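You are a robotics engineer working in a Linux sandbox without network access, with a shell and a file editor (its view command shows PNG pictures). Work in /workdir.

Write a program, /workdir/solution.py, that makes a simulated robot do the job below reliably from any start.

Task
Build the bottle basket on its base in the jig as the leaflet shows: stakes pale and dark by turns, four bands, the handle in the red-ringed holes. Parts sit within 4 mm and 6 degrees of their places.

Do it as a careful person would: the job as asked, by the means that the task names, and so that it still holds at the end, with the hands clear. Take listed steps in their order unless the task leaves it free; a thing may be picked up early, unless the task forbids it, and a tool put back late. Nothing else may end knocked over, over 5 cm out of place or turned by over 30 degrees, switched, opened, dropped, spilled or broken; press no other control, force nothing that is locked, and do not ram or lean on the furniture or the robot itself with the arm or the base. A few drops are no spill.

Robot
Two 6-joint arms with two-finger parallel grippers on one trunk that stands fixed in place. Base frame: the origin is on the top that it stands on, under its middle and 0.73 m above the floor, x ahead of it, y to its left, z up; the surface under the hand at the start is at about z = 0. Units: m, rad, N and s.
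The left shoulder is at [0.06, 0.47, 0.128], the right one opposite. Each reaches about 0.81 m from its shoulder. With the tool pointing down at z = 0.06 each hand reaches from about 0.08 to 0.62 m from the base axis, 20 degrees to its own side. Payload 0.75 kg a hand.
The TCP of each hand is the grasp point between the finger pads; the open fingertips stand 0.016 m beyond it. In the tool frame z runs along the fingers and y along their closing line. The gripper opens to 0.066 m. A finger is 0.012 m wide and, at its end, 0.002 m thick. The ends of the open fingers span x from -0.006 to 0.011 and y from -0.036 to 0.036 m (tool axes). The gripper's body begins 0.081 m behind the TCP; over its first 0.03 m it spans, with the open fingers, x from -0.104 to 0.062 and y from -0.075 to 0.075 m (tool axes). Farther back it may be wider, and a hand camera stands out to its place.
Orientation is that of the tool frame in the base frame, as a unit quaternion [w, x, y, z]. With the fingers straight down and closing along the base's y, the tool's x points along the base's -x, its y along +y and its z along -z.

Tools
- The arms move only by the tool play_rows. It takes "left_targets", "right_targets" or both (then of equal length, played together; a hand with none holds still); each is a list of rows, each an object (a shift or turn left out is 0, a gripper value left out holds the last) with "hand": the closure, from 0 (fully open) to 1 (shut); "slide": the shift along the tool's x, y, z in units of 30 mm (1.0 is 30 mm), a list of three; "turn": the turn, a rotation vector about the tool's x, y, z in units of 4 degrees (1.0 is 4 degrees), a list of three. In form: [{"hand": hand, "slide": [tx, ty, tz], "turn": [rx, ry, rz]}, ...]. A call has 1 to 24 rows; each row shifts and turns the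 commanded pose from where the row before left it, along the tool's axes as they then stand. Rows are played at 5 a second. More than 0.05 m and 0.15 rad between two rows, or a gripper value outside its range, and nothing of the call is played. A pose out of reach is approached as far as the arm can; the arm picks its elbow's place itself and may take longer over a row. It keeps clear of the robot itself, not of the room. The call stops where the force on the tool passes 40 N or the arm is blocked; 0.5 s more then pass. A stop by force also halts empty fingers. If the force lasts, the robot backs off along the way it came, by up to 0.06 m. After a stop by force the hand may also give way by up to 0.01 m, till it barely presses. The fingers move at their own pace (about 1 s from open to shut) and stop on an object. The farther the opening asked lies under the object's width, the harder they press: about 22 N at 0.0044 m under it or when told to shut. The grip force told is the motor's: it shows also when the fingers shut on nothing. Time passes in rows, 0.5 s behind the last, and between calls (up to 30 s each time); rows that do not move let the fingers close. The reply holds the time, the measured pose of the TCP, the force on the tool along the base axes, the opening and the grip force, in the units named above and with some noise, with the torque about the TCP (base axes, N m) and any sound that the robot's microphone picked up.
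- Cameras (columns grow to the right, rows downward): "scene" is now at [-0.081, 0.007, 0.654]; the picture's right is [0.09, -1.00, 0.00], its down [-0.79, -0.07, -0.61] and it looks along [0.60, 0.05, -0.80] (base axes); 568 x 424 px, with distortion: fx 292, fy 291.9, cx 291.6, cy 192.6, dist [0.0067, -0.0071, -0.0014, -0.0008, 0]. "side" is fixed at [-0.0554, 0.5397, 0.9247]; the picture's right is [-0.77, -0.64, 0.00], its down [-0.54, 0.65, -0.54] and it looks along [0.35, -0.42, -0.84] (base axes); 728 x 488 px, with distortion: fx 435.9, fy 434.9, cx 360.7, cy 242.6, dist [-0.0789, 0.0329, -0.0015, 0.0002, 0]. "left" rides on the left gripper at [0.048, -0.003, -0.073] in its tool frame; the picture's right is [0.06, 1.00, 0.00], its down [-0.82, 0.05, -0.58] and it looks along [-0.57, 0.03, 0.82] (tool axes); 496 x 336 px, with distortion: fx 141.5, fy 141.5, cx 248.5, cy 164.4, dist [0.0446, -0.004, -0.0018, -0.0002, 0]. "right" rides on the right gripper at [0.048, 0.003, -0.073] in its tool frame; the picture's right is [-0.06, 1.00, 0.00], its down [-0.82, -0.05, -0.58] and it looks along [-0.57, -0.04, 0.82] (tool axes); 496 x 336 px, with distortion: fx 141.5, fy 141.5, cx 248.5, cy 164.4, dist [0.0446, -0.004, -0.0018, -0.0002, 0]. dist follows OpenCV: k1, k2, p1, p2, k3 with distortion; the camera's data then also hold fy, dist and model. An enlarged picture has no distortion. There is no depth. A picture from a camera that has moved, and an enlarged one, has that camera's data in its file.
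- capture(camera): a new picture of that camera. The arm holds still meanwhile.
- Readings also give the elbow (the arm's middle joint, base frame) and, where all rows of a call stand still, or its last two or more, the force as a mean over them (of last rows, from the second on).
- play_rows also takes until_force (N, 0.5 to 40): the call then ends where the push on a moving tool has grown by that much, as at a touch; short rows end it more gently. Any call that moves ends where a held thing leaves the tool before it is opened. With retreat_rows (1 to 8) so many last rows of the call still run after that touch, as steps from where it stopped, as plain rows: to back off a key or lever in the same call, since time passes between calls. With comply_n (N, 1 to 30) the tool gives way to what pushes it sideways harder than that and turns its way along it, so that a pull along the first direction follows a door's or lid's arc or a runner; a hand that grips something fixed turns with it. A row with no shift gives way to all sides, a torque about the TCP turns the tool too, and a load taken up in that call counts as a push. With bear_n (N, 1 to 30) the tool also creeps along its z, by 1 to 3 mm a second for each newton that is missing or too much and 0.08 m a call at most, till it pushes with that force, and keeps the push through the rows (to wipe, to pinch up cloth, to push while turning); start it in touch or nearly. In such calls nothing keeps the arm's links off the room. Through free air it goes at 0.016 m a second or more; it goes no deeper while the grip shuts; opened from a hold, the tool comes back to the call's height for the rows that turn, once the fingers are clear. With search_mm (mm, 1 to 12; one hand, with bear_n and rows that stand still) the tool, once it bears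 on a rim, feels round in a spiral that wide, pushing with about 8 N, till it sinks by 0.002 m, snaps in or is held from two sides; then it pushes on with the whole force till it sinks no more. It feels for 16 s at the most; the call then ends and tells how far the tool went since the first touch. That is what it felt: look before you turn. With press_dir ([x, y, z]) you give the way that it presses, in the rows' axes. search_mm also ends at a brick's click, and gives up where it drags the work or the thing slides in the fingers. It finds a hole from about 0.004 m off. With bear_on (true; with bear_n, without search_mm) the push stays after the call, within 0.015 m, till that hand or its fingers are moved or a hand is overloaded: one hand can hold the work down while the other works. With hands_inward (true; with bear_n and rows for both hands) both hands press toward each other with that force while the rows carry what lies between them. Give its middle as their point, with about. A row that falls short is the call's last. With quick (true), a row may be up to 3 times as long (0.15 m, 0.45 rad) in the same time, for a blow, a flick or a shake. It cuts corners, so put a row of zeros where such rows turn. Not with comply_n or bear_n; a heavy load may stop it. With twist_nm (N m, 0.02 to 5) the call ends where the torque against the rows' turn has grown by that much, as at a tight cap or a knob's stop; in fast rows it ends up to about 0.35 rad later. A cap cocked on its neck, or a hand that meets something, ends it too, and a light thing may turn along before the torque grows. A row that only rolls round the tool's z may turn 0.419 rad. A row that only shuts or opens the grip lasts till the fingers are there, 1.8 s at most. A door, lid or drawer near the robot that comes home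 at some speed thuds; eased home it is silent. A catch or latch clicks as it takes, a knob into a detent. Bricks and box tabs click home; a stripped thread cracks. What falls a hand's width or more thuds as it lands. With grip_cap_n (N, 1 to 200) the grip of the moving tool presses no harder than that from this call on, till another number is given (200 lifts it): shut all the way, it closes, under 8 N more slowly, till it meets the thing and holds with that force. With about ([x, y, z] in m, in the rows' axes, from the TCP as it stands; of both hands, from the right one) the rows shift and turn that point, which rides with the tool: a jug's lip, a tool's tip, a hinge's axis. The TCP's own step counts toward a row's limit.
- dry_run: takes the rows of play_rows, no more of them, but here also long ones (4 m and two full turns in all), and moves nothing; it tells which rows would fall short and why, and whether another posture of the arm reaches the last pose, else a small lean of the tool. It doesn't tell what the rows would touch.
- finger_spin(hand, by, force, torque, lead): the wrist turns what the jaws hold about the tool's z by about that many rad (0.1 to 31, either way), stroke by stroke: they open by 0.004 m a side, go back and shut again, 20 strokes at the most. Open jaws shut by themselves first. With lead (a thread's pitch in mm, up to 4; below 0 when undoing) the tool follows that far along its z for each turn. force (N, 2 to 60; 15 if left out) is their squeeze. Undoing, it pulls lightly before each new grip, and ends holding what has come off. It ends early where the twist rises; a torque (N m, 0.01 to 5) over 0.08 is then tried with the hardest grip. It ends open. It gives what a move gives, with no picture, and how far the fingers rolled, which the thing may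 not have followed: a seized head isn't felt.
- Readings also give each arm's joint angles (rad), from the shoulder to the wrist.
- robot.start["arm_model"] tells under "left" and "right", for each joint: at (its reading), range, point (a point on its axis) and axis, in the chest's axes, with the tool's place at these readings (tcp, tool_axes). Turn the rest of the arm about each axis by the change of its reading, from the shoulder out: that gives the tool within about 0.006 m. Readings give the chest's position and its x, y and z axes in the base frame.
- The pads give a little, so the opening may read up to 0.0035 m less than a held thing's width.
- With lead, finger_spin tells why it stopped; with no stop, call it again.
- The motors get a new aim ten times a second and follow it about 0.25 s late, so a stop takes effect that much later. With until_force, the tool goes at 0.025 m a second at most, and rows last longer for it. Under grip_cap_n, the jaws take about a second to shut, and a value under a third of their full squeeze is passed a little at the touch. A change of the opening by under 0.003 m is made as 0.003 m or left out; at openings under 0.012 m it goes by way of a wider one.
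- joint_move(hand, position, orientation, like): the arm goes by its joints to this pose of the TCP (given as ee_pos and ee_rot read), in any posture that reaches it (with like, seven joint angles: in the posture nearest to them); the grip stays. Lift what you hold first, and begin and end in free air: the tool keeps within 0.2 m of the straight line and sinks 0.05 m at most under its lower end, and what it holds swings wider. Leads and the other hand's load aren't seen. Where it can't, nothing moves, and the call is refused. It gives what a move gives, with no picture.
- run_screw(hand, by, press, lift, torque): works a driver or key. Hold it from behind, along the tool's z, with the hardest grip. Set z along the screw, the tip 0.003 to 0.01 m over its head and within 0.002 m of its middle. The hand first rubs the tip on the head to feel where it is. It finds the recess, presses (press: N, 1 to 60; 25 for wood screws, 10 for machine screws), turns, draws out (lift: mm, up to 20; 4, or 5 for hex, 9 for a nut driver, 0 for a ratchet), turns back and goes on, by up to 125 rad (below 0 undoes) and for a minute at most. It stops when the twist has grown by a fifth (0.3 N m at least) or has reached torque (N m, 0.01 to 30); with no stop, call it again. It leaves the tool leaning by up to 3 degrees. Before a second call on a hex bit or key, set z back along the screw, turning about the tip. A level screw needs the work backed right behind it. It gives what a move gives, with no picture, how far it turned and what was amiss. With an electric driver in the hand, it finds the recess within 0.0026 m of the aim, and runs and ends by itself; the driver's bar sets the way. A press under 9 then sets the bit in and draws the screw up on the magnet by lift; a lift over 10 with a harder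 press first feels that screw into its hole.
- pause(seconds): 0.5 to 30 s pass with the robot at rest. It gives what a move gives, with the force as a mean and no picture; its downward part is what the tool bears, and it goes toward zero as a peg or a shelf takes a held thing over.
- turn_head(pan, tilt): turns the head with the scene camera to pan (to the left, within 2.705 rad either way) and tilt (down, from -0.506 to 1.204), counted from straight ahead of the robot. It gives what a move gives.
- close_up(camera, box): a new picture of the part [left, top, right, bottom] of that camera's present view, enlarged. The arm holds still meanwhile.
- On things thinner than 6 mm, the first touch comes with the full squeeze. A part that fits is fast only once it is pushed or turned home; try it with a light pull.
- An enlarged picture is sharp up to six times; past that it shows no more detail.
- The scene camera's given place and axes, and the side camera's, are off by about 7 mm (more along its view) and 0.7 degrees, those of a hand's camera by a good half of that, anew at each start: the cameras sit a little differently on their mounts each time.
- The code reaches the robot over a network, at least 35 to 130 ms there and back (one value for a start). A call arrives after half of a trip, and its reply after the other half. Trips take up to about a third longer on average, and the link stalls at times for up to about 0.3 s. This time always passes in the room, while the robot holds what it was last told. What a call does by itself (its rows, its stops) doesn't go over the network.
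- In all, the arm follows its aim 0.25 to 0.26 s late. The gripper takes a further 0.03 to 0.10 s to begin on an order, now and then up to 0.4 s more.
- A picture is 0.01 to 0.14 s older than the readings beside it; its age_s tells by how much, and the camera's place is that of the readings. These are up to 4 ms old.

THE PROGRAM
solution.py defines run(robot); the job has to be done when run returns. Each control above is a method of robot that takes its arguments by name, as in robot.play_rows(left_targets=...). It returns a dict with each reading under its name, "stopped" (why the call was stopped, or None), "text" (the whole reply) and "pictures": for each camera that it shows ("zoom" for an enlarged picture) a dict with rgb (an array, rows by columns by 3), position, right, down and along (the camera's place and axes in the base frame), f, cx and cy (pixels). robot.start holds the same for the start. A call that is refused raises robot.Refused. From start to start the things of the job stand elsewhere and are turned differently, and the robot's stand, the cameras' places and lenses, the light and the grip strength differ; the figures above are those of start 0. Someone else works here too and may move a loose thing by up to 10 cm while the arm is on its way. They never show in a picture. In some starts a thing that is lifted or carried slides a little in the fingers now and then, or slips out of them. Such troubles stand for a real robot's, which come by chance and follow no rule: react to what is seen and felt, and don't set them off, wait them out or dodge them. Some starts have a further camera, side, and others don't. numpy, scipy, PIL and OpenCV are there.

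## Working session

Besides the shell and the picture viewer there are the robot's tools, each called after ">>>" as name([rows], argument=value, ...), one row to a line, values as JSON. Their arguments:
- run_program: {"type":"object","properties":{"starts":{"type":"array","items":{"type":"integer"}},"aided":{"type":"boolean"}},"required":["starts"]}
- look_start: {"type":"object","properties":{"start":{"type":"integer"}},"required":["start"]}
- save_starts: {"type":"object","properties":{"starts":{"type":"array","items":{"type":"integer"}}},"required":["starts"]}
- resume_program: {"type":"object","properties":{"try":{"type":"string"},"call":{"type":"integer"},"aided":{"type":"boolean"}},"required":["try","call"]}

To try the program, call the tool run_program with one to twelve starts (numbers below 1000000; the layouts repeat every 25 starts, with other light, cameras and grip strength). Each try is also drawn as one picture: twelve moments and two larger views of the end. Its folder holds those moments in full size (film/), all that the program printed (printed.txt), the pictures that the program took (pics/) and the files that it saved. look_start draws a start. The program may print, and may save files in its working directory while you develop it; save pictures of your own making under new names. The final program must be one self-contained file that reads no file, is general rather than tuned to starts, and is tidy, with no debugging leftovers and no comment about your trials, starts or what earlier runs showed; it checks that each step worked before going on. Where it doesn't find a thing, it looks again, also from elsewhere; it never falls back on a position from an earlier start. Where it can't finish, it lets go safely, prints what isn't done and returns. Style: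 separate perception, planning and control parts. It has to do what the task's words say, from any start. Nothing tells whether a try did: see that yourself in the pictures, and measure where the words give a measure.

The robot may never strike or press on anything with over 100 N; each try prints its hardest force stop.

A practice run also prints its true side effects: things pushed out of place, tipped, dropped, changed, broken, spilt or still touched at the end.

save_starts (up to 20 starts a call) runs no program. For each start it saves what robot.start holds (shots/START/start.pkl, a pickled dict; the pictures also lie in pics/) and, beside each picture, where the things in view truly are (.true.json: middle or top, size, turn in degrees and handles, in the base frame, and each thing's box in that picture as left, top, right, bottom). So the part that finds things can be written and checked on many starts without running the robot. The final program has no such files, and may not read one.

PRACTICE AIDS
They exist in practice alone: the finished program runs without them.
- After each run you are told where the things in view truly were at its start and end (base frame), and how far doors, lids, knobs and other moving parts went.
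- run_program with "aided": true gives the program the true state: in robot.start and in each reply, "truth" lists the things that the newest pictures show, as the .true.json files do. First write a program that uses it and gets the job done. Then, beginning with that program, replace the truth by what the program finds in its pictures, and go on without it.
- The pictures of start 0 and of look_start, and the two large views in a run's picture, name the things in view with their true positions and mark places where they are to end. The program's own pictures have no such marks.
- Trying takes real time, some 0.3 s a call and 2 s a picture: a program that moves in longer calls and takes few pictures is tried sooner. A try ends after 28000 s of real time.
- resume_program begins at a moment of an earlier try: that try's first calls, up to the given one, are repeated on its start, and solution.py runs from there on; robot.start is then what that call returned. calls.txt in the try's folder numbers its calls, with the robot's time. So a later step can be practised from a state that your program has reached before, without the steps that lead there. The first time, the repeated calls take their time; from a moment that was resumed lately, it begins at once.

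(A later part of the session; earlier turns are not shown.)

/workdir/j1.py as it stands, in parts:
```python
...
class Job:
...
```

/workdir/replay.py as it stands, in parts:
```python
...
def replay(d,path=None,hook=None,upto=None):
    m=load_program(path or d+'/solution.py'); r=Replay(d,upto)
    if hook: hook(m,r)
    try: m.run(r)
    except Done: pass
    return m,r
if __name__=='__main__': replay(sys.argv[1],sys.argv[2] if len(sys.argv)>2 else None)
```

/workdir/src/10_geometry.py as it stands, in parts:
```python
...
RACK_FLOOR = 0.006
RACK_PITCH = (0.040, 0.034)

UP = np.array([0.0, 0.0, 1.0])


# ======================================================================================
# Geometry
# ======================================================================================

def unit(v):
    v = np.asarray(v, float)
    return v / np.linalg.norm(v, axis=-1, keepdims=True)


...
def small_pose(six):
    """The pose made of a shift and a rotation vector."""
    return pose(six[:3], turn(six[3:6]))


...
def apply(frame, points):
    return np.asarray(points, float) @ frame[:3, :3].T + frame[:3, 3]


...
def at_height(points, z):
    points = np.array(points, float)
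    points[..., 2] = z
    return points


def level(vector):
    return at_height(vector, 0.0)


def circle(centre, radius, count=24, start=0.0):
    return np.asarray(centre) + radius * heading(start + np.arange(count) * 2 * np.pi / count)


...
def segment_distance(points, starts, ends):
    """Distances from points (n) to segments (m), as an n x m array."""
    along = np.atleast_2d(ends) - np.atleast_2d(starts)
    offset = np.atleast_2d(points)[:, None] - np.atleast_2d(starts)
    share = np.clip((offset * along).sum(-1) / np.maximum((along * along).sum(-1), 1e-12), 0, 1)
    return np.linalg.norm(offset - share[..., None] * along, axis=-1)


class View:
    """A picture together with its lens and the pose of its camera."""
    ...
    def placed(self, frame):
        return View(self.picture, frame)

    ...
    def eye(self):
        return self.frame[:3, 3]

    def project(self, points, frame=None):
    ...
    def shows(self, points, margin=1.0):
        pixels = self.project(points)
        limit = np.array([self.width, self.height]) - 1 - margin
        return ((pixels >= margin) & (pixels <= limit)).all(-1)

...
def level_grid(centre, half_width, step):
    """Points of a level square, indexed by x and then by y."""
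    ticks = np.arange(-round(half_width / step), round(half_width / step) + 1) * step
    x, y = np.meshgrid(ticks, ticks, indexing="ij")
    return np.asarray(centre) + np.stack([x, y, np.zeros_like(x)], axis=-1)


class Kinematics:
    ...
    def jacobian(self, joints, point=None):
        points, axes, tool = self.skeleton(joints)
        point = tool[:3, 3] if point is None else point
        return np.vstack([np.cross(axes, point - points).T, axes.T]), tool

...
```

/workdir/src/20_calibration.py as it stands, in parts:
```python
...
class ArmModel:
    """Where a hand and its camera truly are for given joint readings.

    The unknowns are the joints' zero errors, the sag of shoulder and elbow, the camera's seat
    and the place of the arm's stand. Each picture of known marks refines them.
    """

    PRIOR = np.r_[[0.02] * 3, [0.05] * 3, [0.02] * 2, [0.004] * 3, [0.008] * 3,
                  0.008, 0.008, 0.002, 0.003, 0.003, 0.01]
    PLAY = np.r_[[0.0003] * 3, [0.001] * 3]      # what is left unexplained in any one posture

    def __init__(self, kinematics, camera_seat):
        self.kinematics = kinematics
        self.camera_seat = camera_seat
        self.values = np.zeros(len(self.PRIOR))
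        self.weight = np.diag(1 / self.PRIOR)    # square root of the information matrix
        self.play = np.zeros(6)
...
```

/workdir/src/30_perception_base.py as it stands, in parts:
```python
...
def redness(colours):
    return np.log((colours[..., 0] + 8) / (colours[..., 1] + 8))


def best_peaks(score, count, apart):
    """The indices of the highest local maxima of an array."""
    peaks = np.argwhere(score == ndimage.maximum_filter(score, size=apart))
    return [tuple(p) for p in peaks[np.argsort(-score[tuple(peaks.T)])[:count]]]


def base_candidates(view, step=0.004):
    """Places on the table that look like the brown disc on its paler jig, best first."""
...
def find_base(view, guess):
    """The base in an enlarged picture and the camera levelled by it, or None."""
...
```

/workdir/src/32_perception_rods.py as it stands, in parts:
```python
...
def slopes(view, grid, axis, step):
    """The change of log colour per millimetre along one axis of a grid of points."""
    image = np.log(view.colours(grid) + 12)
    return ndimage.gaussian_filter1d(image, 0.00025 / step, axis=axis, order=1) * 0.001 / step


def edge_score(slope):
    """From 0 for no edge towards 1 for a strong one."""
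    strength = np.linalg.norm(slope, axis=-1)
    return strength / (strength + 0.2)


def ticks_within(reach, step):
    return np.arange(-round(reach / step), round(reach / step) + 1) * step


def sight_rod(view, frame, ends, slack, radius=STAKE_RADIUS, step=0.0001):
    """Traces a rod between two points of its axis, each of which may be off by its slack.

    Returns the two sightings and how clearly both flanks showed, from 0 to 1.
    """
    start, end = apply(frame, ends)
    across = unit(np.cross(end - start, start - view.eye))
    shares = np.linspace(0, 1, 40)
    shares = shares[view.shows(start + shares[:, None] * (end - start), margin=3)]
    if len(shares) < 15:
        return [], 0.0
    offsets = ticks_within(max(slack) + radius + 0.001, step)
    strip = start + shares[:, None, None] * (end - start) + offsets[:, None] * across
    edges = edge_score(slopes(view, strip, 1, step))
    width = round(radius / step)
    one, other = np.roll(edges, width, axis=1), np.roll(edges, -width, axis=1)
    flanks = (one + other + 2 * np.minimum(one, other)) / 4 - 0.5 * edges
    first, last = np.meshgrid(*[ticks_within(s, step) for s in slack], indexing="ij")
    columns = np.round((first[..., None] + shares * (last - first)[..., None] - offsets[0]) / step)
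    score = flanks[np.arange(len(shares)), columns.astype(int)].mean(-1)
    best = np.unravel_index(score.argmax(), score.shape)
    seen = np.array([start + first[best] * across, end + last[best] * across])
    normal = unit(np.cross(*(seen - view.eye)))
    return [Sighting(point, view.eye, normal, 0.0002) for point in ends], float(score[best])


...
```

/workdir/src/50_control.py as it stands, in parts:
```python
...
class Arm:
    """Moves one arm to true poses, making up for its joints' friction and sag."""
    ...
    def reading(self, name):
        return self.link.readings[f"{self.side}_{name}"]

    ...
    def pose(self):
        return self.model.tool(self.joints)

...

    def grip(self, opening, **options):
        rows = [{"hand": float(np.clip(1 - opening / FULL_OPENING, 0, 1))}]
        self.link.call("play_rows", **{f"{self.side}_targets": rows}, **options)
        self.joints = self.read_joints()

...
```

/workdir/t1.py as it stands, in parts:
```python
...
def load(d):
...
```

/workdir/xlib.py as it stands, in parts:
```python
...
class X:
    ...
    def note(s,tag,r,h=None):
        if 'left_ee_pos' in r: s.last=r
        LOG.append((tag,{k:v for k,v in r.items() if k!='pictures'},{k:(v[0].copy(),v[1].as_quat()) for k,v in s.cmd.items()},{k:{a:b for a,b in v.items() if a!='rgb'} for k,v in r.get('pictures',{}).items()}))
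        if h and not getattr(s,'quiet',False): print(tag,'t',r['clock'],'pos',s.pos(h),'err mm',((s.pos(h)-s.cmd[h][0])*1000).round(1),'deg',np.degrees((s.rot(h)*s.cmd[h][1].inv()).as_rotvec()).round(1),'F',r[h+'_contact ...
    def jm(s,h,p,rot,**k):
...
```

View /workdir/runs/013_start0/film.png

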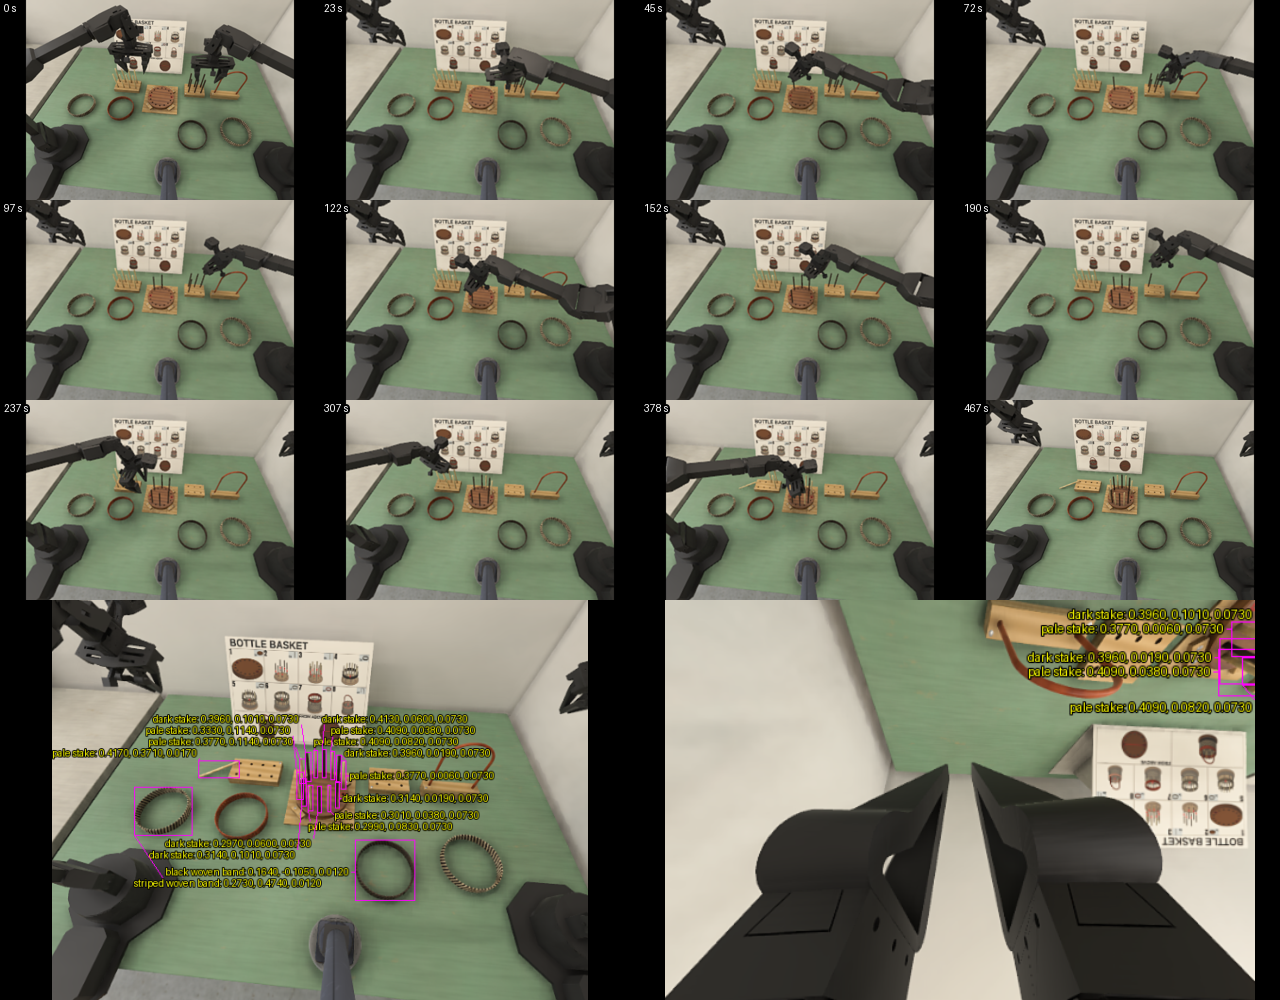

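```bash
cd /workdir && cat > t8.py <<'E'
import sys,io,contextlib
from replay import *
from PIL import Image
ims=[]; lines=[]
def overlay(m,view,frames,text='',size=330):
    im=view.picture['rgb'].copy()
    for f,c in frames:
        ac=m.unit(np.cross(f[:3,2],f[:3,3]-view.eye))
        for s in (-1,1):
            p=view.project(m.apply(f,np.linspace([0,0,0],[0,0,-0.126],30))+s*0.0035*ac)
            for u in p: cv2.circle(im,(int(u[0]+.5),int(u[1]+.5)),1,c,-1)
    cv2.putText(im,text,(3,14),0,0.5,(255,0,255),1); return im
def sheet(ims,cols,out='v/a.png',w=None):
    if w: ims=[cv2.resize(i,(w,int(i.shape[0]*w/i.shape[1])),interpolation=cv2.INTER_AREA) for i in ims]
    H=max(i.shape[0] for i in ims);W=max(i.shape[1] for i in ims); M=np.zeros((H*((len(ims)+cols-1)//cols),W*cols,3),np.uint8)
    for k,i in enumerate(ims): M[k//cols*H:k//cols*H+i.shape[0],k%cols*W:k%cols*W+i.shape[1]]=i
    cv2.imwrite(out,M[...,::-1])
def hook(m,r):
    last={}
    lk=m.Arm.look
    def look(s,p): last['v']=lk(s,p); return last['v']
    m.Arm.look=look
    mr=m.Job.measure_racked
    def racked(s,arm,frame):
        f=mr(s,arm,frame)
        if arm.side=='left': ims.append(overlay(m,last['v'],[(frame,(0,0,255)),(f,(255,0,0))],str(len(r.log))))
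        return f
    m.Job.measure_racked=racked
    lo=m.Arm.lower; pl=m.Arm.play
    def play(s,aims,**k):
        q0=s.joints.copy(); o=pl(s,aims,**k)
        if last.get('low') is not None: lines[-1]+=' | z %.1f dq %s e2 %d F %.1f'%((m.apply(s.pose,last['low'])[2]-0.026)*1e3,' '.join('%d'%round(x) for x in (s.joints-q0)*1e3),(s.joints-s.aim)[1]*1e3,s.reading('contact_force')[2])
        return o
    def lower(s,point,z,**k):
        if z<0.05: last['low']=point; lines.append('%d %s z %.1f e2 %d'%(len(r.log),s.side[0],(m.apply(s.pose,point)[2]-0.026)*1e3,(s.joints-s.aim)[1]*1e3))
        o=lo(s,point,z,**k); last['low']=None; return o
    m.Arm.lower=lower; m.Arm.play=play
if __name__=='__main__':
    with contextlib.redirect_stdout(io.StringIO()): replay(sys.argv[1],hook=hook,upto=430)
    print('\n'.join(lines)); sheet(ims,4)
E
python3 t8.py runs/013_start0
```

```text
44 r z 8.5 e2 28 | z -4.0 dq 0 21 -3 1 -1 -2 e2 3 F -0.9 | z -4.0 dq 0 0 0 0 -2 0 e2 1 F 0.9
54 r z 8.9 e2 -1 | z -8.2 dq 0 24 2 -1 2 4 e2 -2 F -1.0
76 r z 7.4 e2 6 | z -15.1 dq -2 35 0 3 3 -1 e2 4 F -1.9
103 r z 6.6 e2 28 | z 0.1 dq -1 5 9 1 -4 0 e2 -9 F 2.7 | z -0.1 dq 0 5 -9 0 3 1 e2 -7 F 2.2
114 r z 6.7 e2 32 | z -0.8 dq 0 10 5 4 -4 0 e2 0 F 1.3 | z -4.9 dq 0 7 0 -2 1 0 e2 2 F -0.2
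144 r z 7.1 e2 23 | z -5.2 dq 2 13 14 -5 -10 6 e2 -8 F 2.7 | z -7.5 dq 1 3 1 -3 1 2 e2 -9 F -1.0
171 r z 5.4 e2 19 | z -6.5 dq 1 20 1 -2 1 0 e2 -3 F 0.5 | z -6.6 dq 1 0 0 -1 0 0 e2 -6 F 2.2
204 r z 7.2 e2 18 | z -6.7 dq 0 22 4 2 5 -1 e2 -6 F 0.4 | z -7.5 dq 0 2 0 0 -2 0 e2 -8 F 2.2
240 l z 5.3 e2 22 | z -6.1 dq 0 16 7 -2 -4 1 e2 -5 F 0.9 | z -9.4 dq 1 6 -2 0 5 0 e2 -3 F 0.4
271 l z 4.3 e2 14 | z -8.7 dq 0 23 0 2 6 8 e2 -3 F -0.8
308 l z 4.9 e2 17 | z -2.1 dq 3 10 7 -1 -9 9 e2 -17 F 6.1 | z -2.4 dq 0 6 -10 -1 8 0 e2 -15 F 6.3
319 l z 6.3 e2 -1 | z -6.4 dq -3 22 4 2 -4 -7 e2 -8 F 1.6 | z -10.0 dq 0 6 0 0 7 1 e2 -7 F 0.4
345 l z 6.6 e2 12 | z -1.0 dq 0 20 -7 5 7 -7 e2 -17 F 5.5 | z -1.1 dq 0 1 0 0 -5 0 e2 -19 F 7.2
354 l z 7.5 e2 19 | z -6.9 dq 0 24 9 -1 -13 -4 e2 -9 F 1.9 | z -9.7 dq 0 6 0 0 -2 0 e2 -7 F 2.1
374 l z 6.3 e2 15 | z -10.4 dq -3 32 4 5 -5 -6 e2 -4 F 1.6
394 l z 6.7 e2 17 | z -8.0 dq -1 30 1 9 -1 -1 e2 -5 F 1.4
420 l z 8.6 e2 -3 | z -2.5 dq -1 31 -8 3 0 0 e2 -18 F 7.5 | z -2.7 dq 0 1 -1 -2 -2 0 e2 -21 F 10.1
430 l z 8.7 e2 -7
```

View /workdir/v/a.png

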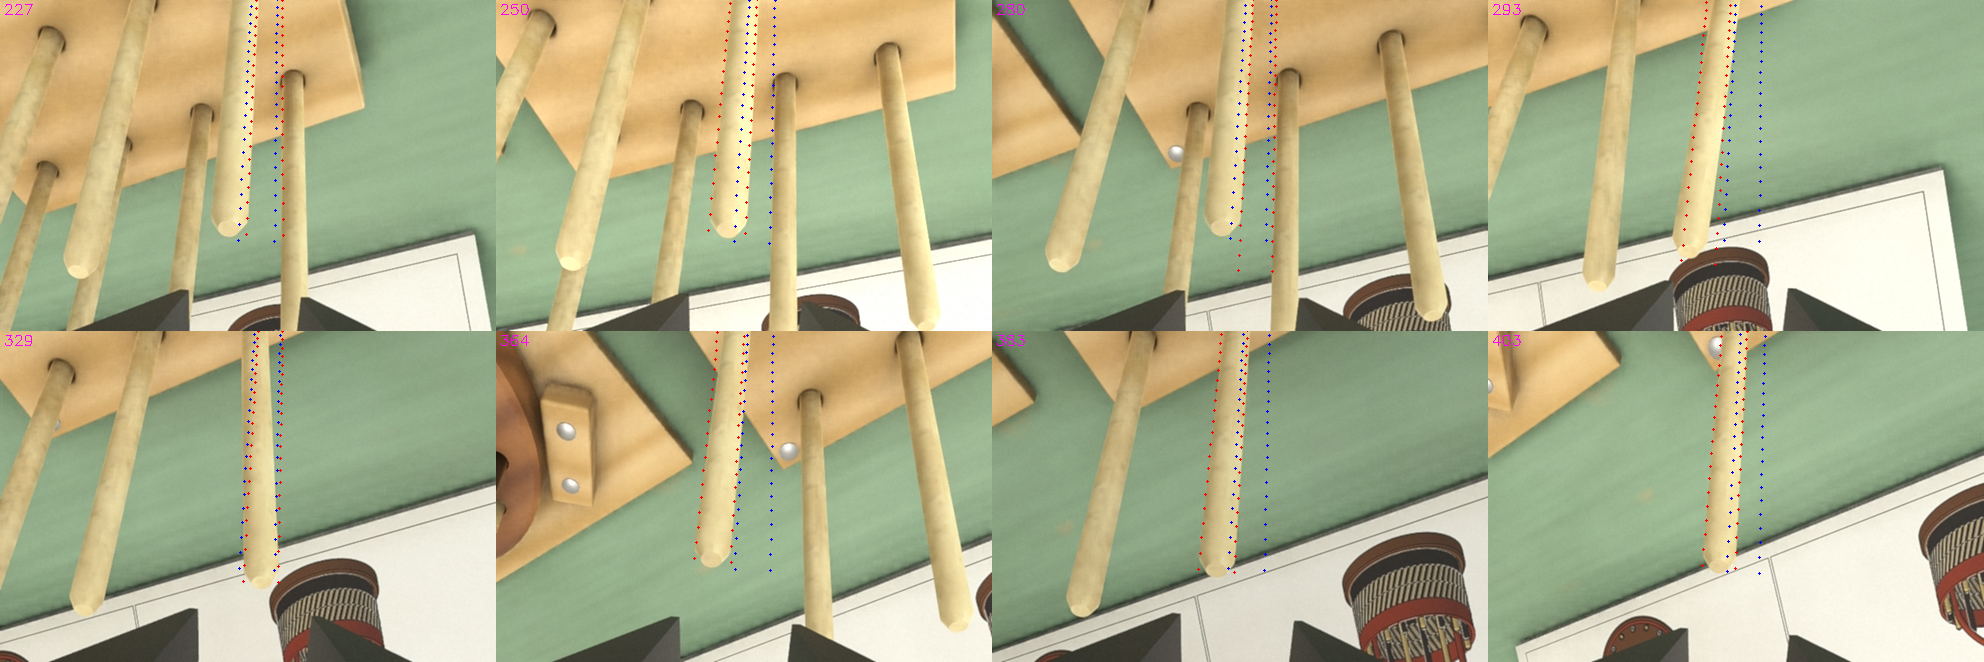

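```bash
cd /workdir && python3 - <<'E'
s=open('/workdir/src/32_perception_rods.py').read()
s=s.replace('''    flanks = (one + other + 2 * np.minimum(one, other)) / 4 - 0.5 * edges
''','''    greenish = np.clip((-0.05 - redness(view.colours(strip))) / 0.1, 0, 1)     # no rod is
    flanks = (one + other + 2 * np.minimum(one, other)) / 4 - 0.5 * edges - 0.5 * greenish
''')
open('/workdir/src/32_perception_rods.py','w').write(s)
s=open('/workdir/src/20_calibration.py').read()
s=s.replace('0.008, 0.008, 0.002, 0.003, 0.003, 0.01]','0.02, 0.02, 0.002, 0.003, 0.003, 0.01]')
open('/workdir/src/20_calibration.py','w').write(s)
s=open('/workdir/src/10_geometry.py').read()
s=s.replace('''RACK_PITCH = (0.040, 0.034)
''','''RACK_PITCH = (0.040, 0.034)
HOLE_FLOOR = 0.010

BAND_RADIUS = 0.065             # to the middle of the wall
BAND_WALL = 0.003
BAND_HEIGHT = 0.024
BAND_ORDER = ("black", "striped", "striped", "red")

HANDLE_CROWN = 0.198            # height of the arch's axis, in its block
''')
open('/workdir/src/10_geometry.py','w').write(s)
s=open('/workdir/src/50_control.py').read()
a=s.index('    def lower('); b=s.index('    def grip(')
s=s[:a]+'''    def lower(self, point, z, firm_until=None, step=0.004):
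        """Lowers the shoulder alone, while the other joints stick, till a point is down at z.

        Below firm_until something may be in the way, so it goes on in short steps and gives up
        when they bring no progress. Returns the height reached.
        """
        height = apply(self.pose, point)[2]
        fall = self.kinematics.jacobian(self.joints, apply(self.pose, point))[0][2, 1]
        shoulder = np.eye(6)[1]
        self.trend[1] = -np.sign(fall)
        first = self.joints[1] + (max(z, firm_until or z) - height) / fall
        change = first - self.sag[1] + self.trend[1] * self.LAG[1] - self.aim[1]
        count = int(abs(change * fall) / step) + 1
        stopped = self.play([self.aim + shoulder * change * (k + 1) / count for k in range(count)])
        heights = [apply(self.pose, point)[2]]
        while not stopped and heights[-1] > z + 0.0015 and len(heights) < 20:
            if len(heights) > 3 and heights[-4] - heights[-1] < 0.0015:
                break
            stopped = self.play([self.aim - shoulder * 0.003 / fall])
            heights.append(apply(self.pose, point)[2])
        return heights[-1]

'''+s[b:]
open('/workdir/src/50_control.py','w').write(s)
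E
cat > src/34_perception_bands.py <<'E'


# ======================================================================================
# Perception: bands
# ======================================================================================
# A band's frame lies in the middle of its lower rim.

def band_wall(count=48, z=BAND_HEIGHT / 2):
    return circle(z * UP, BAND_RADIUS, count)


def band_candidates(view, centre, reach=0.7, step=0.003):
    """Places where a ring of a band's size stands out from the table within and around it."""
    grid = level_grid(at_height(centre, BAND_HEIGHT / 2), reach, step)
    colours = np.log(view.colours(grid) + 20)
    image = np.dstack([0.5 * colours.mean(-1), 2 * (colours[..., 0] - colours[..., 1])])
    image = cv2.GaussianBlur(image, (0, 0), 0.7) * view.shows(grid)[..., None]

    def ring(radius):
        return np.array([np.roll(image, -np.round(offset[:2] / step).astype(int), axis=(0, 1))
                         for offset in circle((0, 0, 0), radius, 24)])

    wall, inside, outside = (ring(BAND_RADIUS + by) for by in (0, -0.022, 0.022))
    contrast = np.minimum(np.linalg.norm(wall - inside, axis=-1), np.linalg.norm(wall - outside, axis=-1))
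    score = np.clip(contrast / 0.35, 0, 1).mean(0) - np.linalg.norm(inside - inside.mean(0), axis=-1).mean(0)
    return [(at_height(grid[p], 0.0), float(score[p])) for p in best_peaks(score, 8, int(0.06 / step))]


def band_colour(view, frame):
    """Tells black, striped and red bands apart, by their wall against the ground within."""
    wall = view.colours(apply(frame, band_wall(240))[None])[0]
    ground = np.median(view.colours(apply(frame, circle((0, 0, 0), 0.035))[None])[0], axis=0)
    if np.median(redness(wall)) > 0.42:
        return "red"
    return "striped" if np.percentile(wall[:, 0], 85) > 0.85 * ground[1] else "black"


def wall_profiles(view, frame, offsets, blockers):
    """Across a band's wall, at places all round it: how well both its edges fit each offset.

    Returns those places in the band's frame, the directions of the offsets, and the scores.
    """
    places = band_wall()
    points = apply(frame, places)
    seen = view.shows(points, margin=6)
    if len(blockers):
        seen &= segment_distance(blockers, np.tile(view.eye, (len(points), 1)), points).min(0) > 0.01
    places, points = places[seen], points[seen]
    outward, up = unit(level(places)) @ frame[:3, :3].T, frame[:3, 2]
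    tangent = np.cross(up, outward)
    across = unit(np.cross(tangent, points - view.eye))
    half = np.abs(across @ up) * (BAND_HEIGHT - BAND_WALL) / 2 + BAND_WALL / 2
    along = np.linspace(-0.004, 0.004, 9)[:, None, None, None]
    middle = points[:, None] + offsets[:, None] * across[:, None] + along * tangent[:, None] \
        - along ** 2 / (2 * BAND_RADIUS) * outward[:, None]
    step = offsets[1] - offsets[0]
    one, other = (edge_score(slopes(view, middle + (side * half[:, None] * across)[:, None], 2, step).mean(0))
                  for side in (-1, 1))
    return places, across, (one + other + np.minimum(one, other)) / 3


def fit_band(views, guess, pivot, spread, blockers=()):
    """The pose of a band near the guess, and how clearly its wall showed, from 0 to 1.

    The spread tells how far it may be shifted and turned about the pivot, in its own frame.
    """
    offsets, random = ticks_within(0.02, 0.0002), np.random.default_rng(0)
    frame, total, score = guess, np.zeros(6), 0.0
    for reach, blurs in ((1.3, (0.002, 0.0015, 0.001, 0.0007, 0.0004)), (0.15, (0.0005, 0.0003, 0.0002))):
        found = [wall_profiles(view, frame, offsets, blockers) for view in views]
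        places, across, profiles = (np.concatenate(part) for part in zip(*found))
        if len(places) < 10:
            return guess, 0.0
        across = across @ frame[:3, :3]
        effect = np.hstack([across, np.cross(places - pivot, across)])
        mean, covariance = np.zeros(6), np.diag((reach * spread) ** 2)
        for blur in blurs:
            tries = random.multivariate_normal(mean, covariance, 3000)
            columns = np.clip(np.round((tries @ effect.T - offsets[0]) / 0.0002), 0, len(offsets) - 1)
            smooth = ndimage.gaussian_filter1d(profiles, blur / 0.0002, axis=1)
            scores = smooth[np.arange(len(places)), columns.astype(int)].mean(1)
            best = np.argsort(0.001 * (((total + tries) / spread) ** 2).sum(1) - scores)[:60]
            mean, covariance, score = tries[best].mean(0), 2 * np.cov(tries[best].T), scores[best].mean()
        total += mean
        frame = guess @ pose(pivot) @ small_pose(total) @ pose(-pivot)
    return frame, float(score)
E
cat > t9.py <<'E'
from t1 import *
for f in ('32_perception_rods','34_perception_bands'): exec(open(f'src/{f}.py').read())
for s in (1,3,6,16):
    d=f'runs/008_start{s}'; P=load(d); v=View(P['scene_full']); c=base_candidates(v); base,sv=find_base(View(P['sc_base']),c[0]); v=v.placed(sv.frame)
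    t=time.time(); C=band_candidates(v,base.centre-[0.1,0,0]); print(s,round(time.time()-t,2))
    for p,sc in C[:6]:
        t=time.time(); f,c=fit_band([v],pose(p),np.zeros(3),np.array([0.004,0.004,0.0005,0.003,0.003,0.001])); print('  ',p,round(sc,2),f[:3,3],round(c,2),band_colour(v,f),round(time.time()-t,2))
E
python3 t9.py
```

```text
1 0.51
   [0.192 0.123 0.   ] 0.97 [0.1968 0.1243 0.0006] 0.47 red 0.04
   [ 0.255 -0.243  0.   ] 0.93 [ 0.2554 -0.2419  0.0002] 0.56 black 0.04
   [0.222 0.381 0.   ] 0.9 [0.2222 0.3828 0.0001] 0.36 black 0.04
   [ 0.234 -0.465  0.   ] 0.9 [ 0.2317 -0.4647 -0.0002] 0.29 striped 0.04
   [ 0.411 -0.228  0.   ] 0.46 [ 0.4152 -0.2315 -0.0001] 0.16 striped 0.04
   [ 0.489 -0.468  0.   ] 0.46 [ 0.4818 -0.4719 -0.0001] 0.13 striped 0.04
3 0.31
   [0.264 0.275 0.   ] 0.96 [0.267  0.2772 0.0002] 0.41 red 0.04
   [ 0.234 -0.268  0.   ] 0.91 [ 0.2318 -0.2677 -0.0002] 0.23 striped 0.04
   [ 0.162 -0.037  0.   ] 0.83 [ 0.1628 -0.0353  0.0001] 0.48 black 0.04
   [0.258 0.467 0.   ] 0.8 [0.2582 0.4685 0.    ] 0.3 striped 0.04
   [ 0.516 -0.34   0.   ] 0.56 [ 0.5126 -0.3422 -0.0001] 0.13 striped 0.04
   [ 0.447 -0.13   0.   ] 0.5 [ 0.4456 -0.12   -0.0001] 0.15 striped 0.04
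6 0.31
   [0.128 0.101 0.   ] 0.97 [0.1314 0.1024 0.0003] 0.41 black 0.04
   [ 0.206 -0.322  0.   ] 0.93 [ 0.2044 -0.3224 -0.    ] 0.22 striped 0.04
   [0.263 0.401 0.   ] 0.9 [ 0.2629  0.4008 -0.    ] 0.32 black 0.04
   [ 0.152 -0.139  0.   ] 0.89 [ 0.1526 -0.1373  0.0003] 0.51 black 0.04
   [ 0.515 -0.403  0.   ] 0.53 [ 0.5202 -0.4008 -0.0001] 0.13 striped 0.04
   [ 0.437 -0.187  0.   ] 0.5 [ 0.438  -0.2058  0.0001] 0.17 striped 0.06
16 0.46
   [0.116 0.13  0.   ] 0.97 [0.12   0.1309 0.0003] 0.44 red 0.04
   [ 0.23  -0.359  0.   ] 0.92 [ 0.2278 -0.3572 -0.0002] 0.25 striped 0.04
   [0.245 0.358 0.   ] 0.92 [0.246  0.3615 0.0003] 0.33 black 0.04
   [ 0.092 -0.161  0.   ] 0.91 [ 0.0928 -0.1605  0.0003] 0.52 black 0.04
   [ 0.386 -0.233  0.   ] 0.47 [ 0.3824 -0.222  -0.0001] 0.18 striped 0.04
   [ 0.329 -0.059  0.   ] 0.42 [ 0.3182 -0.0397 -0.0003] 0.24 striped 0.04
```

```bash
cd /workdir && ls && ls src runs && wc -l src/*.py j1.py dev_rec.py replay.py && cat d.sh && cat src/10_geometry.py
```

```text
b.sh
calib.pkl
d.sh
dev_rec.py
e6.py
j1.py
kin.py
mont.py
old
pics
replay.py
runs
shots
solution.py
src
start0
t1.py
t2.py
t3.py
t4.py
t5.py
t6.py
t7.py
t8.py
t9.py
v
xlib.py
xservo.py
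runs:
002_start0
003_start0
004_start0
005_start0
006_start0
007_start0
008_start1
008_start16
008_start3
008_start6
009_start0
009_start3
010_start3
011_start0
012_start0
013_start0
013_start1

src:
10_geometry.py
20_calibration.py
30_perception_base.py
32_perception_rods.py
34_perception_bands.py
40_planning.py
50_control.py
  249 src/10_geometry.py
   88 src/20_calibration.py
  113 src/30_perception_base.py
  159 src/32_perception_rods.py
   86 src/34_perception_bands.py
   99 src/40_planning.py
  218 src/50_control.py
  173 j1.py
   30 dev_rec.py
   31 replay.py
 1246 total
cat src/[1-5]*.py $1 dev_rec.py > solution.py
"""Builds the bottle basket in the leaflet's order: dark stakes, pale stakes, four bands, handle.

The head camera finds the parts. Each arm then learns its own errors by looking at the holes of
the base, and every part is measured in the fingers before it is set down.

Parts of this file: dimensions, geometry, calibration, perception, planning, control, the job.
Poses are 4 x 4 matrices, in metres, in a frame whose z = 0 is the table.
"""
import itertools
from dataclasses import dataclass

import cv2
import numpy as np
from scipy import ndimage
from scipy.optimize import least_squares
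from scipy.spatial.transform import Rotation

# ======================================================================================
# Dimensions of the kit
# ======================================================================================

BASE_TOP = 0.026
BASE_RADIUS = 0.070
HOLE_CIRCLE = 0.058
HOLE_RADIUS = 0.0039
HOLE_PLANE = 0.0253             # where a bore begins, under its chamfer
HOLE_COUNT = 16
HANDLE_HOLES = (0, 8)           # the red-ringed ones

STAKE_RADIUS = 0.0035
STAKE_LENGTH = 0.126
TAPER_LENGTH = 0.004
TAPER_WIDTH = 0.0015
RACK_TOP = 0.024
RACK_FLOOR = 0.006
RACK_PITCH = (0.040, 0.034)
HOLE_FLOOR = 0.010

BAND_RADIUS = 0.065             # to the middle of the wall
BAND_WALL = 0.003
BAND_HEIGHT = 0.024
BAND_ORDER = ("black", "striped", "striped", "red")

HANDLE_CROWN = 0.198            # height of the arch's axis, in its block

UP = np.array([0.0, 0.0, 1.0])


# ======================================================================================
# Geometry
# ======================================================================================

def unit(v):
    v = np.asarray(v, float)
    return v / np.linalg.norm(v, axis=-1, keepdims=True)


def turn(vector):
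    """The rotation matrix of a rotation vector."""
    return cv2.Rodrigues(np.asarray(vector, float).reshape(3, 1))[0]


def turn_vector(matrix):
    return Rotation.from_matrix(matrix[:3, :3]).as_rotvec()


def pose(position=(0, 0, 0), rotation=None):
    result = np.eye(4)
    result[:3, 3] = position
    if rotation is not None:
        result[:3, :3] = rotation
    return result


def small_pose(six):
    """The pose made of a shift and a rotation vector."""
    return pose(six[:3], turn(six[3:6]))


def inverse(frame):
    return pose(-frame[:3, :3].T @ frame[:3, 3], frame[:3, :3].T)


def apply(frame, points):
    return np.asarray(points, float) @ frame[:3, :3].T + frame[:3, 3]


def shifted(frame, by):
    return pose(frame[:3, 3] + by, frame[:3, :3])


def blend(first, second, share):
    """The pose that lies this share of the way from the first pose to the second."""
    rotation = first[:3, :3] @ turn(share * turn_vector(first[:3, :3].T @ second[:3, :3]))
    return pose(first[:3, 3] + share * (second[:3, 3] - first[:3, 3]), rotation)


def heading(angle):
    """Level unit vectors at these angles from the x axis."""
    angle = np.asarray(angle, float)
    return np.stack([np.cos(angle), np.sin(angle), np.zeros_like(angle)], axis=-1)


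def bearing(vector):
    return float(np.arctan2(vector[1], vector[0]))


def wrapped(angle):
    return (angle + np.pi) % (2 * np.pi) - np.pi


def at_height(points, z):
    points = np.array(points, float)
    points[..., 2] = z
    return points


def level(vector):
    return at_height(vector, 0.0)


def circle(centre, radius, count=24, start=0.0):
    return np.asarray(centre) + radius * heading(start + np.arange(count) * 2 * np.pi / count)


def leaning(azimuth, lean):
    """Tool axes: fingers down, then leant towards the azimuth, with the camera underneath."""
    return turn(azimuth * UP) @ turn([0, -lean, 0]) @ np.diag([-1.0, 1.0, -1.0])


def segment_distance(points, starts, ends):
    """Distances from points (n) to segments (m), as an n x m array."""
    along = np.atleast_2d(ends) - np.atleast_2d(starts)
    offset = np.atleast_2d(points)[:, None] - np.atleast_2d(starts)
    share = np.clip((offset * along).sum(-1) / np.maximum((along * along).sum(-1), 1e-12), 0, 1)
    return np.linalg.norm(offset - share[..., None] * along, axis=-1)


class View:
    """A picture together with its lens and the pose of its camera."""

    def __init__(self, picture, frame=None):
        self.picture = picture
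        self.height, self.width = picture["rgb"].shape[:2]
        self.focal = np.array([picture["f"], picture.get("fy", picture["f"])], float)
        self.middle = np.array([picture["cx"], picture["cy"]], float)
        self.distortion = np.asarray(picture.get("dist", np.zeros(5)), float)
        axes = np.stack([picture["right"], picture["down"], picture["along"]], axis=1)
        self.given = pose(picture["position"], Rotation.from_matrix(axes).as_matrix())
        self.frame = self.given if frame is None else frame

    def placed(self, frame):
        return View(self.picture, frame)

    @property
    def eye(self):
        return self.frame[:3, 3]

    def project(self, points, frame=None):
        local = apply(inverse(self.frame if frame is None else frame), points)
        flat = local[..., :2] / np.maximum(local[..., 2:], 1e-3)
        if self.distortion.any():
            k1, k2, p1, p2, _ = self.distortion
            x, y = flat[..., 0], flat[..., 1]
            r2 = np.minimum(x * x + y * y, 6.0)
            gain = 1 + k1 * r2 + k2 * r2 * r2
            flat = np.stack([x * gain + 2 * p1 * x * y + p2 * (r2 + 2 * x * x),
                             y * gain + 2 * p2 * x * y + p1 * (r2 + 2 * y * y)], axis=-1)
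        return flat * self.focal + self.middle

    def shows(self, points, margin=1.0):
        pixels = self.project(points)
        limit = np.array([self.width, self.height]) - 1 - margin
        return ((pixels >= margin) & (pixels <= limit)).all(-1)

    def colours(self, points):
        """The colours seen where these points lie (the border's, outside the picture)."""
        pixels = self.project(points).astype(np.float32)
        rows = pixels.reshape(-1, pixels.shape[-2], 2)
        image = self.picture["rgb"].astype(np.float32)
        parts = [cv2.remap(image, rows[i:i + 30000], None, cv2.INTER_LINEAR,
                           borderMode=cv2.BORDER_REPLICATE) for i in range(0, len(rows), 30000)]
        return np.concatenate(parts).reshape(pixels.shape[:-1] + (3,))

    def box_around(self, points, least_zoom=6.0):
        """A box inside the picture, of the picture's shape, that holds these points."""
        size = np.array([self.width, self.height], float)
        pixels = np.clip(self.project(points).reshape(-1, 2), 0, size)
        low, high = pixels.min(0), pixels.max(0)
        span = size * np.clip(((high - low) / size).max(), 1 / least_zoom, 1.0)
        corner = np.clip((low + high - span) / 2, 0, size - span)
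        return [float(v) for v in (*corner, *(corner + span))]


def level_grid(centre, half_width, step):
    """Points of a level square, indexed by x and then by y."""
    ticks = np.arange(-round(half_width / step), round(half_width / step) + 1) * step
    x, y = np.meshgrid(ticks, ticks, indexing="ij")
    return np.asarray(centre) + np.stack([x, y, np.zeros_like(x)], axis=-1)


class Kinematics:
    """An arm as its motors read it."""

    JOINTS = [0, 1, 3, 4, 5, 6]     # the third of the seven listed joints does not move

    def __init__(self, model, chest):
        self.rest = np.array(model["at"])[self.JOINTS]
        self.limits = np.array(model["range"])[self.JOINTS]
        self.points = apply(chest, np.array(model["point"])[self.JOINTS])
        self.axes = unit(np.array(model["axis"])[self.JOINTS]) @ chest[:3, :3].T
        tool_axes = Rotation.from_matrix(np.array(model["tool_axes"]).T).as_matrix()
        self.tool = chest @ pose(model["tcp"], tool_axes)
        self.shoulder = self.points[1]

    def links(self, joints):
        """The motion of each link away from the rest posture."""
        motion, motions = np.eye(4), []
        for point, axis, angle in zip(self.points, self.axes, joints - self.rest):
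            rotation = turn(axis * angle)
            motion = motion @ pose(point - rotation @ point, rotation)
            motions.append(motion)
        return np.array(motions)

    def forward(self, joints):
        return self.links(joints)[-1] @ self.tool

    def skeleton(self, joints):
        """Points on the six joint axes, those axes, and the tool pose."""
        links = self.links(joints)
        points = np.einsum("nij,nj->ni", links[:, :3, :3], self.points) + links[:, :3, 3]
        return points, np.einsum("nij,nj->ni", links[:, :3, :3], self.axes), links[-1] @ self.tool

    def jacobian(self, joints, point=None):
        points, axes, tool = self.skeleton(joints)
        point = tool[:3, 3] if point is None else point
        return np.vstack([np.cross(axes, point - points).T, axes.T]), tool

    def solve(self, target, seed):
        """Joint angles near the seed that reach the target, or None."""
        joints = np.array(seed, float)
        for _ in range(40):
            jacobian, tool = self.jacobian(joints)
            error = np.r_[target[:3, 3] - tool[:3, 3], turn_vector(target[:3, :3] @ tool[:3, :3].T)]
            if np.abs(error).max() < 1e-6:
                return joints
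            step = np.linalg.solve(jacobian.T @ jacobian + 1e-6 * np.eye(6), jacobian.T @ error)
            joints += step * min(1.0, 0.4 / np.abs(step).max())
        return None
```

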